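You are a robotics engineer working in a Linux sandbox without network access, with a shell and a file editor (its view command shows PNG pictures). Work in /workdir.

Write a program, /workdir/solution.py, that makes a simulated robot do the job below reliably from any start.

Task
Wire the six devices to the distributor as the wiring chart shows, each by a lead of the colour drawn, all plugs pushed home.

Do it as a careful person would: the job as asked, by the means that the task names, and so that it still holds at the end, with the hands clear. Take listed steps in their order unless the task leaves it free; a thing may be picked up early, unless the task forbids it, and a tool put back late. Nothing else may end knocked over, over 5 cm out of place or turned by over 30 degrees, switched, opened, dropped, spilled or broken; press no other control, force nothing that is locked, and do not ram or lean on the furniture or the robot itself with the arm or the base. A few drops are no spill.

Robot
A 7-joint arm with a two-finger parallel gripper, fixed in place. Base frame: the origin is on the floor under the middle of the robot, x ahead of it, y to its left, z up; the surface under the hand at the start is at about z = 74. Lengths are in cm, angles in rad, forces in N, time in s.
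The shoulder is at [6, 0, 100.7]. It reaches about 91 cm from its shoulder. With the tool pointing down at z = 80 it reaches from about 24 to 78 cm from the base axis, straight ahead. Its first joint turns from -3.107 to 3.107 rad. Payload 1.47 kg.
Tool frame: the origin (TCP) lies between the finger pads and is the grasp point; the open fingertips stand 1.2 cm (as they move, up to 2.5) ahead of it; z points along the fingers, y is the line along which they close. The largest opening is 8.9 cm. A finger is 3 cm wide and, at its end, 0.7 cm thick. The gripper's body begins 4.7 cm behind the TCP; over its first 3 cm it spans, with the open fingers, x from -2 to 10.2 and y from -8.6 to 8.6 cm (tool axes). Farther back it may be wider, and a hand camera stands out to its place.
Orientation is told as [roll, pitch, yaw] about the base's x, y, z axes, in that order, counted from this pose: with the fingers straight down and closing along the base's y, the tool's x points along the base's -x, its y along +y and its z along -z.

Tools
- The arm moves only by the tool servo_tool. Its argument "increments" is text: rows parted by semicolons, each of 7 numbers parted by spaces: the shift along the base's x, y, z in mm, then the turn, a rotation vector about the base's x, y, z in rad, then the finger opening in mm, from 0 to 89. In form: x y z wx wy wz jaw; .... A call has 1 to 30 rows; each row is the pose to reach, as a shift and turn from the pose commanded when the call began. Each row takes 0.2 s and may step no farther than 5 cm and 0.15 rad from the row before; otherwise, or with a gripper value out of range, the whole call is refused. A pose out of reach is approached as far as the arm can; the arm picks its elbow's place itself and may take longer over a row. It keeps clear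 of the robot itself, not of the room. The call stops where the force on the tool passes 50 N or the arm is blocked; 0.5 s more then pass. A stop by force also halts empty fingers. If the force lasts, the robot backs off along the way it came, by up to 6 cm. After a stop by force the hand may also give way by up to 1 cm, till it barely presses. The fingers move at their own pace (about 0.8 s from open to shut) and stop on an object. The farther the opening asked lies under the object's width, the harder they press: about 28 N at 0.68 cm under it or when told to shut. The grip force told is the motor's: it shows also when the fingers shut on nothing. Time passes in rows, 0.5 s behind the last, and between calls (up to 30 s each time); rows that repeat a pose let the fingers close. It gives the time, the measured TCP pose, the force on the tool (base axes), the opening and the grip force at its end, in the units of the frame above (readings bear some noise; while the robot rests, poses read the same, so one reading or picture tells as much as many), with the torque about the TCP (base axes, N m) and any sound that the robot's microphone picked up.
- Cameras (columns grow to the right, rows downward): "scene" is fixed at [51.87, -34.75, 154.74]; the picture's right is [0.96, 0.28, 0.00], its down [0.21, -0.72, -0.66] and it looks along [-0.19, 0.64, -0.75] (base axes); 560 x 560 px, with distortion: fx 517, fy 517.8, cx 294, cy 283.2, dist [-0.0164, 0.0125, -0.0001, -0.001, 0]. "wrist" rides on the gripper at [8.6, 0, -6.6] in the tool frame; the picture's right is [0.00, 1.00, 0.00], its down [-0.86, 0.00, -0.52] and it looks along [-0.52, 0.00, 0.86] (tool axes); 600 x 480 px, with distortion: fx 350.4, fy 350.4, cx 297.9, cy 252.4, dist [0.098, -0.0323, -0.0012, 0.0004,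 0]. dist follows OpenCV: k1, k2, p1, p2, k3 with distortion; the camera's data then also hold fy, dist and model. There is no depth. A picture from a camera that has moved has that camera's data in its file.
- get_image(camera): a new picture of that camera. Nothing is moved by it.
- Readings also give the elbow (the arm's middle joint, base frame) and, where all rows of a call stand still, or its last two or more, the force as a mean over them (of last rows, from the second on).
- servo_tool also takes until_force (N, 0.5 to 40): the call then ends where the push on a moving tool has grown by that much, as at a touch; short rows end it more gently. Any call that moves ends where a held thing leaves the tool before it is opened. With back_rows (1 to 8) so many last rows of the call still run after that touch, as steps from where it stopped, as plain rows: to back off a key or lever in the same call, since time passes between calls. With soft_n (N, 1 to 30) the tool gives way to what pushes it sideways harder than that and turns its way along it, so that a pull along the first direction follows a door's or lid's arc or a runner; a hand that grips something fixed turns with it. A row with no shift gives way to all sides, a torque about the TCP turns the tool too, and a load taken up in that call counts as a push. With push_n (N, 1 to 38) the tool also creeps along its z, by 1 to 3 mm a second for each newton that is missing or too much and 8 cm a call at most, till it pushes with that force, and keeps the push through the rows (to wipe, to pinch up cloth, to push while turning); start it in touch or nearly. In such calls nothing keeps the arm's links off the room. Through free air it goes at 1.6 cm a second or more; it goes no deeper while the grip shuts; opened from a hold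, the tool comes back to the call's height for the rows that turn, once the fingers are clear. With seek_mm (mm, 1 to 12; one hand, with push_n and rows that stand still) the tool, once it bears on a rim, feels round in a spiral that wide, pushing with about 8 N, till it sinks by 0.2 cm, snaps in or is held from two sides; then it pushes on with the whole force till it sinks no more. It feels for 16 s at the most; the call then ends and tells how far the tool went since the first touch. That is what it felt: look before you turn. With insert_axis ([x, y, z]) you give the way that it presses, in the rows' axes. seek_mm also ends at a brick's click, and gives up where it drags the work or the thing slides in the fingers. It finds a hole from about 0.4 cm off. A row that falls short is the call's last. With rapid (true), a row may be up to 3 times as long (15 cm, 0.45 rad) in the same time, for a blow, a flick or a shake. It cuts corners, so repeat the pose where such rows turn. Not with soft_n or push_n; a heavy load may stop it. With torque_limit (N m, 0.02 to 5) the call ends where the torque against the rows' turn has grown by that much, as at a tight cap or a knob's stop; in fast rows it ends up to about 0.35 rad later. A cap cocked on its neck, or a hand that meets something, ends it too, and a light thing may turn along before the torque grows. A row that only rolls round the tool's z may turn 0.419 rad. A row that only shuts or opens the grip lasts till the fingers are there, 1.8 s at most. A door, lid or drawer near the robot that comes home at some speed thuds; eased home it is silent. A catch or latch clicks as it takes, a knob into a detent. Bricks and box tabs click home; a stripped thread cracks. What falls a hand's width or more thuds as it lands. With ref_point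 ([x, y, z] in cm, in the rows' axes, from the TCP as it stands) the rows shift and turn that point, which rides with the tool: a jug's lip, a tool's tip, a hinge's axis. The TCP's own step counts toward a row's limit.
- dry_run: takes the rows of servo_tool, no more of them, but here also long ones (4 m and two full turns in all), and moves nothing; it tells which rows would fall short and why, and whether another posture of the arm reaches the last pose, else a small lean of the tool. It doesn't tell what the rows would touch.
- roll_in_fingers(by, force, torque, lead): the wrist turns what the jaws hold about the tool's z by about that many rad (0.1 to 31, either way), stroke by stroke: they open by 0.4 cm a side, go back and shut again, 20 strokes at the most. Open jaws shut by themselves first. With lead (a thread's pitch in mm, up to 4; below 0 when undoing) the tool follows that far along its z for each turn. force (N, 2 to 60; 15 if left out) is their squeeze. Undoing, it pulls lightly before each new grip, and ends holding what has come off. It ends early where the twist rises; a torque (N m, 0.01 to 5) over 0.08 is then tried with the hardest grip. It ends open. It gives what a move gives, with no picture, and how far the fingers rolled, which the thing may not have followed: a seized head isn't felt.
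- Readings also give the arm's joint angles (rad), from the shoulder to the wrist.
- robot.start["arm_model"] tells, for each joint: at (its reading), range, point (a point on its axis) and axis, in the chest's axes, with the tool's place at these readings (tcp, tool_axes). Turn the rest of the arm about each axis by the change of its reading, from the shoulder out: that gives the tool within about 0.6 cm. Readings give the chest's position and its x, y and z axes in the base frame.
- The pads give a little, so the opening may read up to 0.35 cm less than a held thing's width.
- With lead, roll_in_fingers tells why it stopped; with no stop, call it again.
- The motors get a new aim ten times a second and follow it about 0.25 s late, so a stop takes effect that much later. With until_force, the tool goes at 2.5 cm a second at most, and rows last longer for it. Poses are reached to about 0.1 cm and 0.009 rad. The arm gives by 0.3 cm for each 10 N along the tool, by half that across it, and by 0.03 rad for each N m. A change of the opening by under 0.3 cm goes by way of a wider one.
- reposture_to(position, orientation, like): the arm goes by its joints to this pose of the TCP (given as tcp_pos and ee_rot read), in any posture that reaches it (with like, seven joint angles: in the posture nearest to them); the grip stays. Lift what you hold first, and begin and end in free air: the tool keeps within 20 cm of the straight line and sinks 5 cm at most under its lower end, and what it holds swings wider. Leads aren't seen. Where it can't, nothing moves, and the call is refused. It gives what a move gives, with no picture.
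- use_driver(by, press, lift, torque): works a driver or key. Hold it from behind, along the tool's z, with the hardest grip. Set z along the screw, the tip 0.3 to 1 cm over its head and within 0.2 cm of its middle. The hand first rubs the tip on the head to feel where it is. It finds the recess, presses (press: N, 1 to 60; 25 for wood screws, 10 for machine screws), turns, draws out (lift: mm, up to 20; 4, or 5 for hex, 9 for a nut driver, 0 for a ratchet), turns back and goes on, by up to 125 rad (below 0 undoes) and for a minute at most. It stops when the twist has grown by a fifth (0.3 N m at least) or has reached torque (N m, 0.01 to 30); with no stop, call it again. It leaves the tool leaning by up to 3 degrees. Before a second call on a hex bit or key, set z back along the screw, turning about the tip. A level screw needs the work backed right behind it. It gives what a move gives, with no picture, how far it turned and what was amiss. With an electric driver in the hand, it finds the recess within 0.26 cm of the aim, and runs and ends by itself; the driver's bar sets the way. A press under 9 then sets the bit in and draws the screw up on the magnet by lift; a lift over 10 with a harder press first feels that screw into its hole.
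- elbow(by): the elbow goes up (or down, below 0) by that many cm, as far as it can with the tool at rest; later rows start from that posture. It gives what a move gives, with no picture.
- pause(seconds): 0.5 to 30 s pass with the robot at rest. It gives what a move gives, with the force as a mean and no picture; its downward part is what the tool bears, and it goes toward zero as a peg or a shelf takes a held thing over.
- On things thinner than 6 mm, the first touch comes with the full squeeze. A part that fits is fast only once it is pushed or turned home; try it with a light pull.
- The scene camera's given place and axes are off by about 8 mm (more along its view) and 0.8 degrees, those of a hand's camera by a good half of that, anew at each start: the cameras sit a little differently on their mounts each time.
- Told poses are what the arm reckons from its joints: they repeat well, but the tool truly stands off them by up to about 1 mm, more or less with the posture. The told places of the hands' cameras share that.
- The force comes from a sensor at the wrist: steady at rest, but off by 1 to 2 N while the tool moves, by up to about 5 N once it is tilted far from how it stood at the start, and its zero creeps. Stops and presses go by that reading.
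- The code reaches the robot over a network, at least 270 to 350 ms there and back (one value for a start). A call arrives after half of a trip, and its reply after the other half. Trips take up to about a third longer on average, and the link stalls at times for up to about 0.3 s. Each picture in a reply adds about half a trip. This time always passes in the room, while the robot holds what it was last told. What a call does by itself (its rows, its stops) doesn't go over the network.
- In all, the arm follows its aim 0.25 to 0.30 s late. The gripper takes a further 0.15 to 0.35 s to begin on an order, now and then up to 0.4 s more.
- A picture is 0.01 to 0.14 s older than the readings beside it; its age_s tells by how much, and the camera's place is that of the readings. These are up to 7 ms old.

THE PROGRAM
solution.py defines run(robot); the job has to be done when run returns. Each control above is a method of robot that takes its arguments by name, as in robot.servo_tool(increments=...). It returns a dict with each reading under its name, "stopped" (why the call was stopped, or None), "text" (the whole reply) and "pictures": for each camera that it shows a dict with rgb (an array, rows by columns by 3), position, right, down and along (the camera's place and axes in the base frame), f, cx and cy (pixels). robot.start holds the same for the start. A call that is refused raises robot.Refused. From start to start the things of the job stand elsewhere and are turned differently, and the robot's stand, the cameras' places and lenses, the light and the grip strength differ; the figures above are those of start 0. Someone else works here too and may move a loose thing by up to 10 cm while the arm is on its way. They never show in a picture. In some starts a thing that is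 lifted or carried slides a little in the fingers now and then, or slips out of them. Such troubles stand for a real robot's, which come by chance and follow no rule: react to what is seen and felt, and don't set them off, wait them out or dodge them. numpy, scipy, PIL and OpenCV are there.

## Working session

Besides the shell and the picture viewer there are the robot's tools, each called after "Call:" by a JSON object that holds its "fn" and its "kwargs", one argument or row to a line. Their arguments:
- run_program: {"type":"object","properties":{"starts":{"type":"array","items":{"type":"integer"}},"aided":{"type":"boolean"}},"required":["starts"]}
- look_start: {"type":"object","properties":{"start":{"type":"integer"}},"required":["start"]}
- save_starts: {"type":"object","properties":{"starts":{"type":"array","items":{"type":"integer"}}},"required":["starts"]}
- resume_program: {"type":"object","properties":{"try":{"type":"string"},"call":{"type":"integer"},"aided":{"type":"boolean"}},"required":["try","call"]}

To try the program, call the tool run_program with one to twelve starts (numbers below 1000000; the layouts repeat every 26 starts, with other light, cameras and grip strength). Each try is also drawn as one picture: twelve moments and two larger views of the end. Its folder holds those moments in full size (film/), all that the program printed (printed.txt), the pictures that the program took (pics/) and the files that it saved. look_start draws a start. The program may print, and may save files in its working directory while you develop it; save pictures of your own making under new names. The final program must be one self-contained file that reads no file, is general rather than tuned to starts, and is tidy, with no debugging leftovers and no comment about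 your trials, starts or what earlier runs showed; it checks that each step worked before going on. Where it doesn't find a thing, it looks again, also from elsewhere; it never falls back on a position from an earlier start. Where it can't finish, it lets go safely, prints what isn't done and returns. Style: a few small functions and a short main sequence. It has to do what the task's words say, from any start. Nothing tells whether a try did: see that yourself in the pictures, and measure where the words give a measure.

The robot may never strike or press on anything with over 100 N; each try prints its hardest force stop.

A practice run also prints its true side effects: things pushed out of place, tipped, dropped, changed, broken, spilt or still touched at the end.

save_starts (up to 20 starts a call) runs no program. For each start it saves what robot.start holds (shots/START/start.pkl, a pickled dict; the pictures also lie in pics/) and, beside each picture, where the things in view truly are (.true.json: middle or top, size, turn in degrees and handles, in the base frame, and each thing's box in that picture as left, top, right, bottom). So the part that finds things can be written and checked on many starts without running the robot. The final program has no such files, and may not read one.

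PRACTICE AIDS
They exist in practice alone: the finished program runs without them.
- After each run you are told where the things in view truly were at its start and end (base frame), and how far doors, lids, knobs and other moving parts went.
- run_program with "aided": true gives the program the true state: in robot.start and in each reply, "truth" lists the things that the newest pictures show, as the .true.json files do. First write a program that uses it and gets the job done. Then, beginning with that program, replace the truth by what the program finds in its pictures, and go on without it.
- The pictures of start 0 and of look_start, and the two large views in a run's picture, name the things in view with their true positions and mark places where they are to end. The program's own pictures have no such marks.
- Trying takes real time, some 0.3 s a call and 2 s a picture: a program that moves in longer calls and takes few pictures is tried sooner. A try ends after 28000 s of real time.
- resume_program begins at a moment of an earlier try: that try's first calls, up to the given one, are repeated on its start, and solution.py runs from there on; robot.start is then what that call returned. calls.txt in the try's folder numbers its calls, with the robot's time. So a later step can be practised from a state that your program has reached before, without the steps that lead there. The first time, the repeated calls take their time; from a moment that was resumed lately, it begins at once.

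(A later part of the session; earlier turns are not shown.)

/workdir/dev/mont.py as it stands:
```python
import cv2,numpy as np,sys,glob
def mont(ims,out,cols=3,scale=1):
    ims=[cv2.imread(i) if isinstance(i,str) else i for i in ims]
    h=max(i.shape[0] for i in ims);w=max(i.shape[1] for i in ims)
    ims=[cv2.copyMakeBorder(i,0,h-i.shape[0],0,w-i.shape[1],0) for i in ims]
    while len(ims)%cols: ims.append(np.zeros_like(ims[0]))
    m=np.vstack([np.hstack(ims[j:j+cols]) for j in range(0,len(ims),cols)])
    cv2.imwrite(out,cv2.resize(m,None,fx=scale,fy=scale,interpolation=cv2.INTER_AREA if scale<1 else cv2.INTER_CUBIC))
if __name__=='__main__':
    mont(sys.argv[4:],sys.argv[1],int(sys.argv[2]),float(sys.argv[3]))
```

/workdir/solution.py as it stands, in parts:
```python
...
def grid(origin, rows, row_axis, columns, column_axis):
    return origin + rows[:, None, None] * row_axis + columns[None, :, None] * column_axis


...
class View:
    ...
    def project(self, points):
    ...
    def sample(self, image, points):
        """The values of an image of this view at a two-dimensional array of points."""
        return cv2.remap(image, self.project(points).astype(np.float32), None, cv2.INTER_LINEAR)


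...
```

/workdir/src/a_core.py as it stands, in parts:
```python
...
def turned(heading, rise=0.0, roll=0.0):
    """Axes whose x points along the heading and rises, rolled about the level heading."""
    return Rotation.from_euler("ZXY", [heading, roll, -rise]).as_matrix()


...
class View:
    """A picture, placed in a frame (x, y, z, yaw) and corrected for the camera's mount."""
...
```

Call:
{"fn": "run_program", "kwargs": {
  "starts": [31,35,41,48,50,51],
  "aided": true
}}

```text
start 31: the program ran to its end; ended at 90 s after 60 calls; force stops 0; side effects: none; picture: runs/007_start31/film.png
truly, at the start (base frame, cm): yellow lead middle [27.6, 34.4, 74.4]; yellow plug middle [29.4, 47.2, 74.7], turned -21.0 degrees; yellow plug middle [36.1, 44.0, 74.7], turned -26.0 degrees; green lead middle [12.0, 38.3, 74.3]; green plug middle [14.1, 51.1, 74.7], turned -26.0 degrees; green plug middle [20.9, 47.7, 74.7], turned -26.0 degrees; black lead middle [39.6, 10.1, 74.3]; black plug middle [46.4, 21.1, 74.7], turned -49.0 degrees; black plug middle [51.4, 15.4, 74.7], turned -49.0 degrees; yellow lead middle [58.9, -4.5, 74.3]; yellow plug middle [66.1, 6.2, 74.7], turned -51.0 degrees; yellow plug middle [70.9, 0.3, 74.7], turned -51.0 degrees; black lead middle [27.5, 24.9, 74.5]; black plug middle [36.3, 34.4, 74.8], turned -63.0 degrees; black plug middle [40.1, 27.7, 74.8], turned -57.0 degrees; green lead middle [38.6, 23.8, 74.3]
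truly, at the end (base frame, cm): yellow lead middle [27.6, 34.4, 74.4]; green lead middle [12.0, 38.3, 74.3]; black lead middle [39.6, 10.1, 74.3]; black plug middle [46.4, 21.1, 74.7], turned -49.0 degrees; black plug middle [51.4, 15.4, 74.7], turned -49.0 degrees; yellow lead middle [58.9, -4.5, 74.3]; yellow plug middle [66.1, 6.2, 74.7], turned -51.0 degrees; yellow plug middle [70.9, 0.3, 74.7], turned -51.0 degrees; black lead middle [27.5, 24.9, 74.5]; black plug middle [36.3, 34.4, 74.8], turned -63.0 degrees; black plug middle [40.1, 27.7, 74.8], turned -57.0 degrees; green lead middle [38.6, 23.8, 74.3]; green plug middle [46.3, 33.8, 74.7], turned -60.0 degrees; green plug middle [51.2, 27.8, 74.7], turned -56.0 degrees; wiring chart middle [59.1, 58.5, 87.3], turned -44.0 degrees
[-1.405 -2.819 -0.19   0.013] [52.405 36.819 74.19   0.785] [-0.261  0.077  1.022 -0.003 -0.003  0.002] 34 0.19 [-58.851   6.737  26.51 ]
[0.574, -0.257, 0.033, 2.162, 0.349, 0.415, -0.431] None

start 35: the program ran to its end; ended at 93 s after 63 calls; force stops 0; side effects: none; picture: runs/007_start35/film.png
truly, at the start (base frame, cm): yellow lead middle [22.5, 34.9, 74.3]; yellow plug middle [32.9, 42.6, 74.7], turned -71.0 degrees; yellow plug middle [35.4, 35.4, 74.7], turned -71.0 degrees; green lead middle [9.3, 40.8, 74.3]; green plug middle [18.8, 49.5, 74.7], turned -65.0 degrees; green plug middle [22.0, 42.7, 74.7], turned -65.0 degrees; black lead middle [47.5, 2.6, 74.3]; black plug middle [55.9, 12.4, 74.7], turned -58.0 degrees; black plug middle [59.9, 5.9, 74.7], turned -58.0 degrees; yellow lead middle [60.5, 0.8, 74.3]; yellow plug middle [71.0, 8.9, 74.7], turned -74.0 degrees; yellow plug middle [73.1, 1.6, 74.7], turned -74.0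 degrees; black lead middle [44.9, 17.8, 74.3]; black plug middle [50.8, 28.8, 74.7], turned -49.0 degrees; black plug middle [56.7, 23.9, 74.7], turned -46.0 degrees; green lead middle [35.9, 17.4, 74.5]
truly, at the end (base frame, cm): yellow lead middle [22.5, 34.9, 74.3]; yellow plug middle [32.9, 42.6, 74.7], turned -71.0 degrees; green lead middle [9.3, 40.8, 74.3]; green plug middle [18.8, 49.5, 74.7], turned -65.0 degrees; black lead middle [47.5, 2.6, 74.3]; black plug middle [55.9, 12.4, 74.7], turned -58.0 degrees; black plug middle [59.9, 5.9, 74.7], turned -58.0 degrees; yellow lead middle [60.5, 0.8, 74.3]; yellow plug middle [71.0, 8.9, 74.7], turned -74.0 degrees; yellow plug middle [73.1, 1.6, 74.7], turned -74.0 degrees; black lead middle [44.9, 17.8, 74.3]; black plug middle [50.8, 28.8, 74.7], turned -49.0 degrees; green lead middle [35.9, 17.4, 74.5]; green plug middle [48.0, 21.7, 74.7], turned -54.0 degrees; wiring chart middle [75.6, 43.3, 87.3], turned -51.0 degrees
[ 0.104 -2.283 -0.019 -0.008] [55.896 33.283 74.019  0.786] [ 0.092 -0.07   0.886  0.006  0.002  0.006] 34 0.21 [-58.807  11.781  26.681]
[0.531, -0.215, -0.021, 2.112, 0.469, 0.459, -0.616] None

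start 41: the program ran to its end; ended at 82 s after 58 calls; force stops 0; side effects: none; picture: runs/007_start41/film.png
truly, at the start (base frame, cm): yellow lead middle [15.5, 43.0, 74.3]; yellow plug middle [25.6, 50.4, 74.7], turned -70.0 degrees; yellow plug middle [28.2, 44.6, 74.7], turned -65.0 degrees; green lead middle [21.4, 48.4, 74.4]; green plug middle [26.6, 60.3, 74.7], turned -38.0 degrees; green plug middle [32.3, 55.3, 74.7], turned -40.0 degrees; black lead middle [51.7, 19.4, 74.3]; black plug middle [60.8, 28.6, 74.7], turned -65.0 degrees; black plug middle [64.3, 21.8, 74.7], turned -62.0 degrees; yellow lead middle [71.9, 3.9, 74.3]; yellow plug middle [73.1, 16.8, 74.7], turned -23.0 degrees; yellow plug middle [80.1, 13.8, 74.7], turned -23.0 degrees; black lead middle [32.7, 24.3, 74.4]; black plug middle [41.0, 34.3, 74.7], turned -57.0 degrees; black plug middle [45.1, 27.7, 74.8], turned -57.0 degrees; green lead middle [44.5, 25.4, 74.3]
truly, at the end (base frame, cm): yellow lead middle [15.5, 43.0, 74.3]; yellow plug middle [25.6, 50.4, 74.7], turned -70.0 degrees; yellow plug middle [28.2, 44.6, 74.7], turned -65.0 degrees; green lead middle [21.4, 48.4, 74.4]; green plug middle [26.6, 60.3, 74.7], turned -38.0 degrees; green plug middle [32.3, 55.3, 74.7], turned -40.0 degrees; black lead middle [51.7, 19.4, 74.3]; black plug middle [60.8, 28.6, 74.7], turned -65.0 degrees; black plug middle [64.3, 21.8, 74.7], turned -62.0 degrees; yellow lead middle [71.9, 3.9, 74.3]; yellow plug middle [73.1, 16.8, 74.7], turned -23.0 degrees; yellow plug middle [80.1, 13.8, 74.7], turned -23.0 degrees; black lead middle [32.7, 24.3, 74.4]; black plug middle [41.0, 34.3, 74.7], turned -57.0 degrees; black plug middle [45.1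, 27.7, 74.8], turned -57.0 degrees; green lead middle [44.5, 25.4, 74.3]
[-2.38  -0.928 -0.062  0.013] [52.38  43.928 74.062  0.785] [ 0.291 -0.01   0.691 -0.001 -0.001  0.003] 35 0.13 [-63.844   1.72   26.648]
[0.759, -0.113, -0.038, 2.037, 0.127, 0.374, -0.161] None

start 48: the program ran to its end; ended at 95 s after 61 calls; force stops 0; side effects: none; picture: runs/007_start48/film.png
truly, at the start (base frame, cm): yellow lead middle [29.5, 8.9, 74.3]; yellow plug middle [40.3, 16.0, 74.7], turned -74.0 degrees; yellow plug middle [42.4, 8.7, 74.7], turned -74.0 degrees; green lead middle [39.9, 21.8, 74.3]; green plug middle [50.2, 29.5, 74.7], turned -71.0 degrees; green plug middle [52.8, 22.3, 74.7], turned -71.0 degrees; black lead middle [34.4, -23.2, 74.3]; black plug middle [47.2, -22.3, 74.7], turned -102.0 degrees; black plug middle [45.6, -29.6, 74.7], turned -108.0 degrees; yellow lead middle [39.9, -33.7, 74.3]; yellow plug middle [52.8, -35.3, 74.7], turned -115.0 degrees; yellow plug middle [49.5, -42.2, 74.7], turned -115.0 degrees; black lead middle [38.1, 8.0, 74.9]; black plug middle [50.2, 5.4, 74.7], turned -115.0 degrees; black plug middle [47.0, -1.5, 74.7], turned -115.0 degrees; green lead middle [34.8, -3.6, 74.3]
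truly, at the end (base frame, cm): yellow lead middle [29.5, 8.9, 74.3]; yellow plug middle [40.3, 16.0, 74.7], turned -74.0 degrees; yellow plug middle [42.4, 8.7, 74.7], turned -74.0 degrees; green lead middle [39.9, 21.8, 74.3]; green plug middle [50.2, 29.5, 74.7], turned -71.0 degrees; green plug middle [52.8, 22.3, 74.7], turned -71.0 degrees; black lead middle [34.4, -23.2, 74.3]; black plug middle [47.2, -22.3, 74.7], turned -102.0 degrees; black plug middle [45.6, -29.6, 74.7], turned -108.0 degrees; yellow lead middle [39.9, -33.7, 74.3]; yellow plug middle [52.8, -35.3, 74.7], turned -115.0 degrees; yellow plug middle [49.5, -42.2, 74.7], turned -115.0 degrees; black lead middle [38.1, 8.0, 74.9]; black plug middle [50.2, 5.4, 74.7], turned -115.0 degrees; black plug middle [47.0, -1.5, 74.7], turned -115.0 degrees; green lead middle [34.8, -3.6, 74.3]
[-0.066  0.953  0.031 -0.002] [58.066 -5.953 73.969  0.001] [ 0.106 -0.645  0.463 -0.001  0.    -0.002] 35 0.09 [-52.061   6.009  26.731]
[0.562, -0.634, -0.656, 2.353, -0.541, 0.49, 0.204] None

start 50: the program ran to its end; ended at 101 s after 64 calls; force stops 0; side effects: none; picture: runs/007_start50/film.png
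truly, at the start (base frame, cm): yellow lead middle [24.4, 30.8, 74.3]; yellow plug middle [31.4, 41.6, 74.7], turned -50.0 degrees; yellow plug middle [36.3, 35.8, 74.7], turned -50.0 degrees; green lead middle [18.9, 44.6, 74.3]; green plug middle [22.0, 57.1, 74.7], turned -31.0 degrees; green plug middle [28.5, 53.2, 74.7], turned -31.0 degrees; black lead middle [47.9, 7.7, 74.4]; black plug middle [52.8, 19.5, 74.7], turned -38.0 degrees; black plug middle [58.0, 15.6, 74.7], turned -37.0 degrees; yellow lead middle [60.2, -15.2, 74.3]; yellow plug middle [61.0, -2.3, 74.7], turned -21.0 degrees; yellow plug middle [68.1, -5.0, 74.7], turned -21.0 degrees; black lead middle [42.1, 21.2, 74.4]; black plug middle [41.5, 34.2, 74.7], turned -15.0 degrees; black plug middle [48.8, 32.1, 74.7], turned -13.0 degrees; green lead middle [44.1, 12.7, 74.4]
truly, at the end (base frame, cm): yellow lead middle [24.4, 30.8, 74.3]; yellow plug middle [36.3, 35.8, 74.7], turned -50.0 degrees; green lead middle [18.9, 44.6, 74.3]; green plug middle [22.0, 57.1, 74.7], turned -31.0 degrees; black lead middle [47.9, 7.7, 74.4]; black plug middle [52.8, 19.5, 74.7], turned -38.0 degrees; black plug middle [58.0, 15.6, 74.7], turned -37.0 degrees; yellow lead middle [60.2, -15.2, 74.3]; yellow plug middle [61.0, -2.3, 74.7], turned -21.0 degrees; yellow plug middle [68.1, -5.0, 74.7], turned -21.0 degrees; black lead middle [42.1, 21.2, 74.4]; black plug middle [41.5, 34.2, 74.7], turned -15.0 degrees; black plug middle [48.8, 32.1, 74.7], turned -13.0 degrees; green lead middle [44.1, 12.7, 74.4]; green plug middle [50.7, 23.8, 74.8], turned -45.0 degrees; green plug middle [55.4, 18.6, 74.7], turned -45.0 degrees
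[ 0.101  0.728 -0.119 -0.007] [55.899 33.272 74.119  0.786] [-0.061  0.279  0.143 -0.007  0.001  0.006] 35 0.12 [-58.807  11.78   26.581]
[0.468, -0.213, 0.035, 2.107, 0.499, 0.468, -0.634] None

start 51: the program ran to its end; ended at 87 s after 59 calls; force stops 0; side effects: none; picture: runs/007_start51/film.png
truly, at the start (base frame, cm): yellow lead middle [22.2, 43.1, 74.5]; yellow plug middle [32.8, 49.8, 74.7], turned -73.0 degrees; yellow plug middle [35.3, 43.2, 74.7], turned -75.0 degrees; green lead middle [13.8, 48.5, 74.5]; green plug middle [19.6, 60.8, 74.7], turned -43.0 degrees; green plug middle [24.2, 54.7, 74.7], turned -38.0 degrees; black lead middle [43.7, 11.6, 74.4]; black plug middle [54.9, 18.1, 74.7], turned -75.0 degrees; black plug middle [56.6, 10.7, 74.7], turned -78.0 degrees; yellow lead middle [52.9, -1.4, 74.3]; yellow plug middle [62.0, 7.7, 74.7], turned -62.0 degrees; yellow plug middle [65.6, 1.0, 74.7], turned -62.0 degrees; black lead middle [40.0, 30.8, 74.3]; black plug middle [43.9, 43.2, 74.7], turned -34.0 degrees; black plug middle [50.1, 38.9, 74.7], turned -34.0 degrees; green lead middle [40.9, 19.8, 74.5]
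truly, at the end (base frame, cm): yellow lead middle [22.2, 43.1, 74.5]; yellow plug middle [32.8, 49.8, 74.7], turned -73.0 degrees; yellow plug middle [35.3, 43.2, 74.7], turned -75.0 degrees; green lead middle [13.8, 48.5, 74.5]; green plug middle [19.6, 60.8, 74.7], turned -43.0 degrees; green plug middle [24.2, 54.7, 74.7], turned -38.0 degrees; black lead middle [43.7, 11.6, 74.4]; black plug middle [54.9, 18.1, 74.7], turned -75.0 degrees; black plug middle [56.6, 10.7, 74.7], turned -78.0 degrees; yellow lead middle [52.9, -1.4, 74.3]; yellow plug middle [62.0, 7.7, 74.7], turned -62.0 degrees; yellow plug middle [65.6, 1.0, 74.7], turned -62.0 degrees; black lead middle [40.0, 30.8, 74.3]; black plug middle [43.9, 43.2, 74.7], turned -34.0 degrees; black plug middle [50.1, 38.9, 74.7], turned -34.0 degrees; green lead middle [40.9, 19.8, 74.5]
[-1.937  0.632 -0.088  0.013] [55.937 40.368 74.088  0.785] [-0.342  0.199 -0.227 -0.003  0.001 -0.003] 35 0.18 [-63.872   6.742  26.622]
[0.443, -0.093, 0.18, 2.002, 0.342, 0.407, -0.41] None
```

```bash
cd /workdir; cat > dev/data.py <<'EOF'
import sys,glob,pickle,time;sys.path.insert(0,'/workdir/dev')
from mont import mont
exec(''.join(open(f).read() for f in sorted(glob.glob('/workdir/src/*.py'))))
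np.set_printoptions(precision=2,suppress=True,linewidth=200)
def sets():
    for f in sorted(glob.glob('/workdir/runs/00[67]*/data.pkl')):
        D=pickle.load(open(f,'rb'));D['name']=f.split('/')[-2];D['V']=lambda p,D=D:View(p,D['frame'],D['mount']);yield D
EOF
python3 -c "
exec(open('dev/data.py').read())
S=list(sets())
mont([D['chart']['rgb'][:340,:,::-1] for D in S],'tmp/m0.png',3)
mont([D['close'][0][1][0]['rgb'][:340,:,::-1] for D in S]+[D['survey'][1]['rgb'][:380,:,::-1] for D in S[:5]],'tmp/m1.png',3)
for D in S:
  for t in D['chart']['truth']:
    if 'chart' in t['name']: print(t,(t['centre']-D['frame'][:3])@turned(D['frame'][3]))
"
```

```text
(no output)
```

View /workdir/tmp/m0.png

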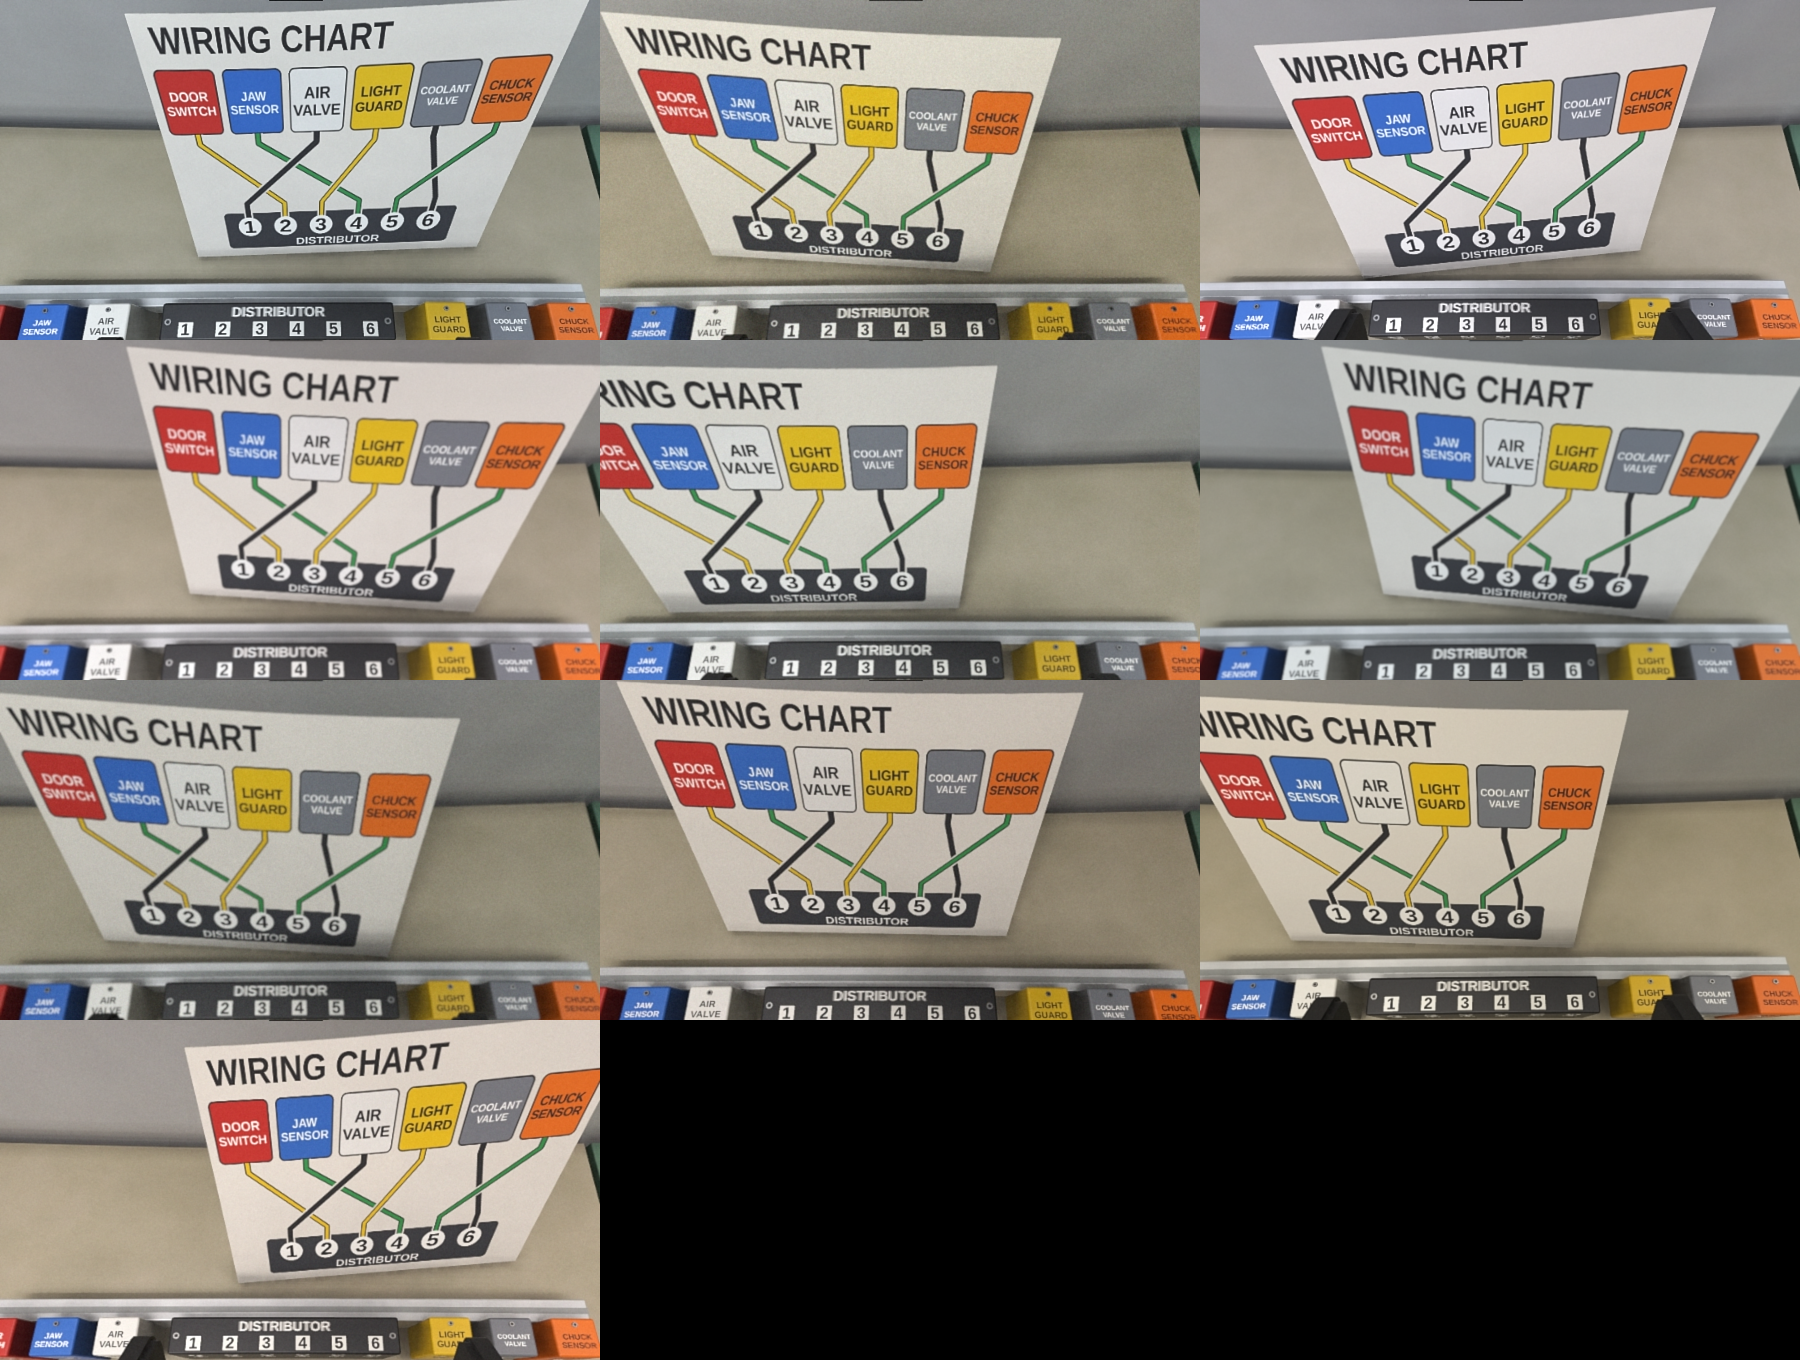

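View /workdir/tmp/m1.png

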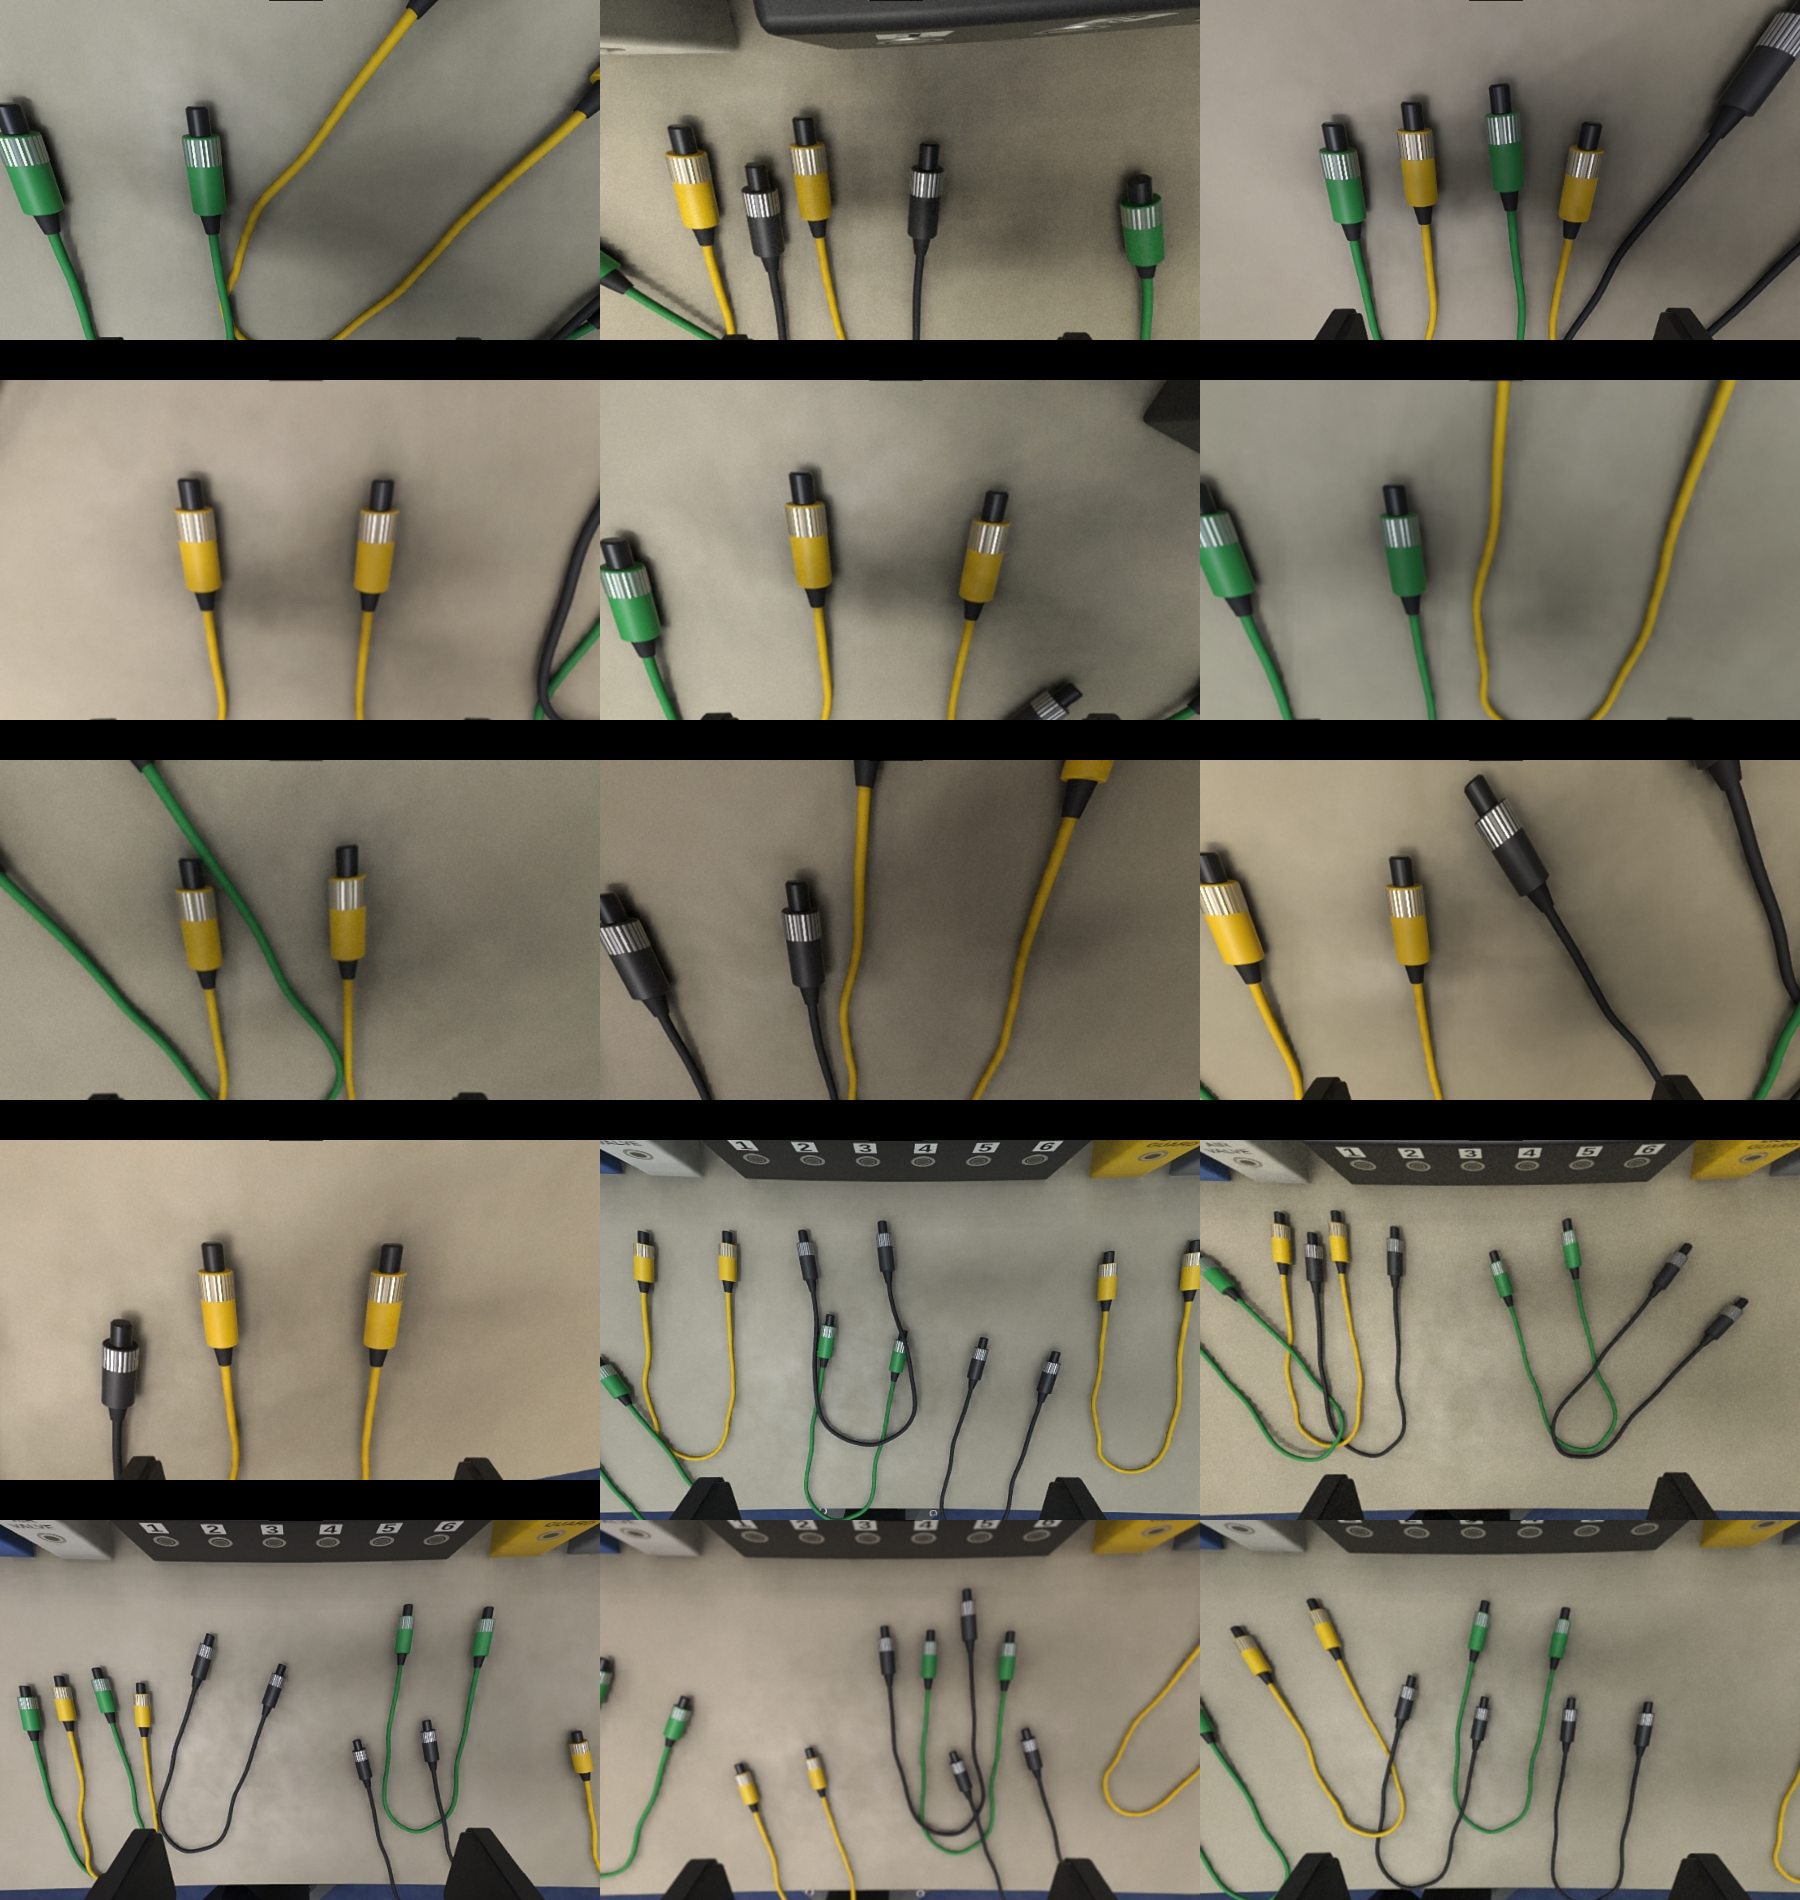

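```bash
cd /workdir
cat > /tmp/t.py <<'EOF'
exec(open('dev/data.py').read())
S=list(sets())
ims=[]
for D in S:
  T=[t for p in [s[0] for s in D['sight']]+D['survey']+[q for c in D['close'] for q in c[1]] for t in p['truth'] if 'chart' in t['name']]
  if T and len(ims)<6:
    t=T[0];c=(t['centre']-D['frame'][:3])@turned(D['frame'][3]);print(t,c)
    yaw=np.radians(t['yaw']+90)-D['frame'][3]
    for lean in (.35,.44):
      R=turned(yaw,-lean);v=D['V'](D['chart'])
      ims.append(v.sample(v.rgb,grid(c,np.arange(15,-15,-.07),R[:,2],np.arange(21,-21,-.07),R[:,1]))[...,::-1])
mont(ims,'tmp/m0.png',2)
# triangulate tiles in start 21
L=pickle.load(open('runs/004_start21/log.pkl','rb'));L0=pickle.load(open('runs/003_start21/log.pkl','rb'))
fr=np.array([58.05,3.94,74.05,0]);m=np.array([-0.175,-0.217,0.016,0,-0.003,-0.003])
a=View(L[3][2],fr,m);b=View(L0[1][2],fr,m);k=600/406
for n,pa,pb in (('red',(1352,82),(1008,368)),('yel',(1476,80),(829,367)),('c1',(1385.5,172),(973,222)),('c6',(1513,171),(735,221))):
  pa=(np.array(pa)-[1218,0])*k;pb=np.array(pb)-[600,0]
  r=least_squares(lambda x:np.r_[a.project(x)-pa,b.project(x)-pb],[15,0,10]);print(n,r.x,r.fun)
EOF
python3 /tmp/t.py
```

```text
Traceback (most recent call last):
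  File "/tmp/t.py", line 12, in <module>
    mont(ims,'tmp/m0.png',2)
    ~~~~^^^^^^^^^^^^^^^^^^^^
  File "/workdir/dev/mont.py", line 4, in mont
    h=max(i.shape[0] for i in ims);w=max(i.shape[1] for i in ims)
ValueError: max() iterable argument is empty
```

View /workdir/tmp/m0.png

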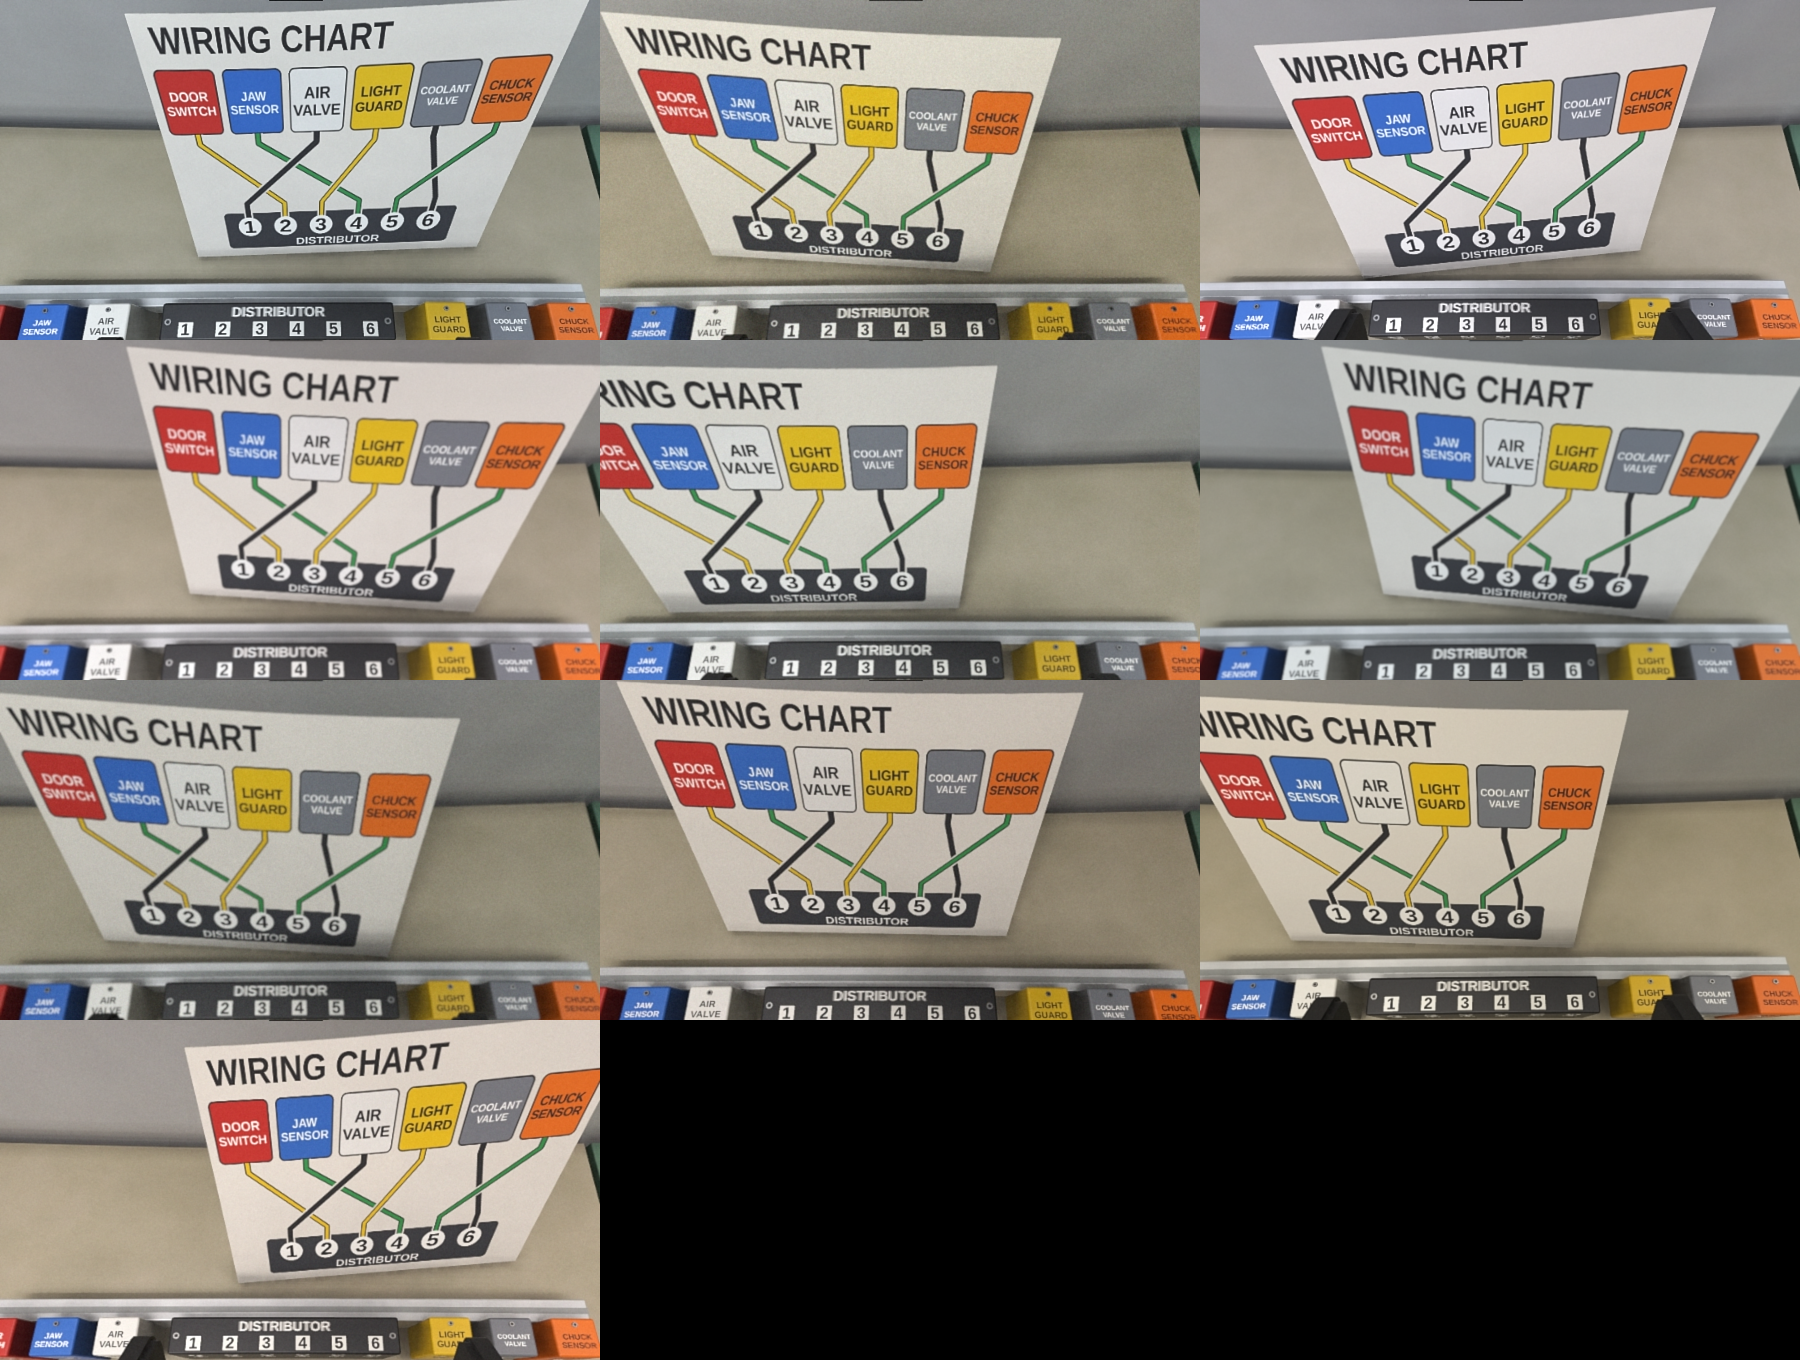

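```bash
cd /workdir; python3 - <<'EOF'
s=open('/tmp/t.py').read()
a=s.index("  T=[t");b=s.index("  if T")
s=s[:a]+"  T=[dict(centre=c,yaw=y) for n,c,y in (('28',(61.0,58.9,87.3),-49),('35',(75.6,43.3,87.3),-51)) if D['name'].endswith(n)]\n"+s[b:]
s=s.replace('(.35,.44)','(.314,)').replace('-.07','-.05')
open('/tmp/t.py','w').write(s)
EOF
python3 /tmp/t.py
```

```text
{'centre': (61.0, 58.9, 87.3), 'yaw': -49} [21.87  4.35 13.38]
{'centre': (75.6, 43.3, 87.3), 'yaw': -51} [21.01 -6.87 13.28]
red [23.73 11.43 19.82] [-0.28  0.06 -0.28  0.01]
yel [24.29 -9.14 19.88] [-0.32 -0.04 -0.33  0.01]
c1 [15.18  6.85  5.41] [ 1.36 -0.23  1.05 -0.04]
c6 [ 15.51 -18.33   5.35] [-0.82 -0.21 -0.64  0.04]
```

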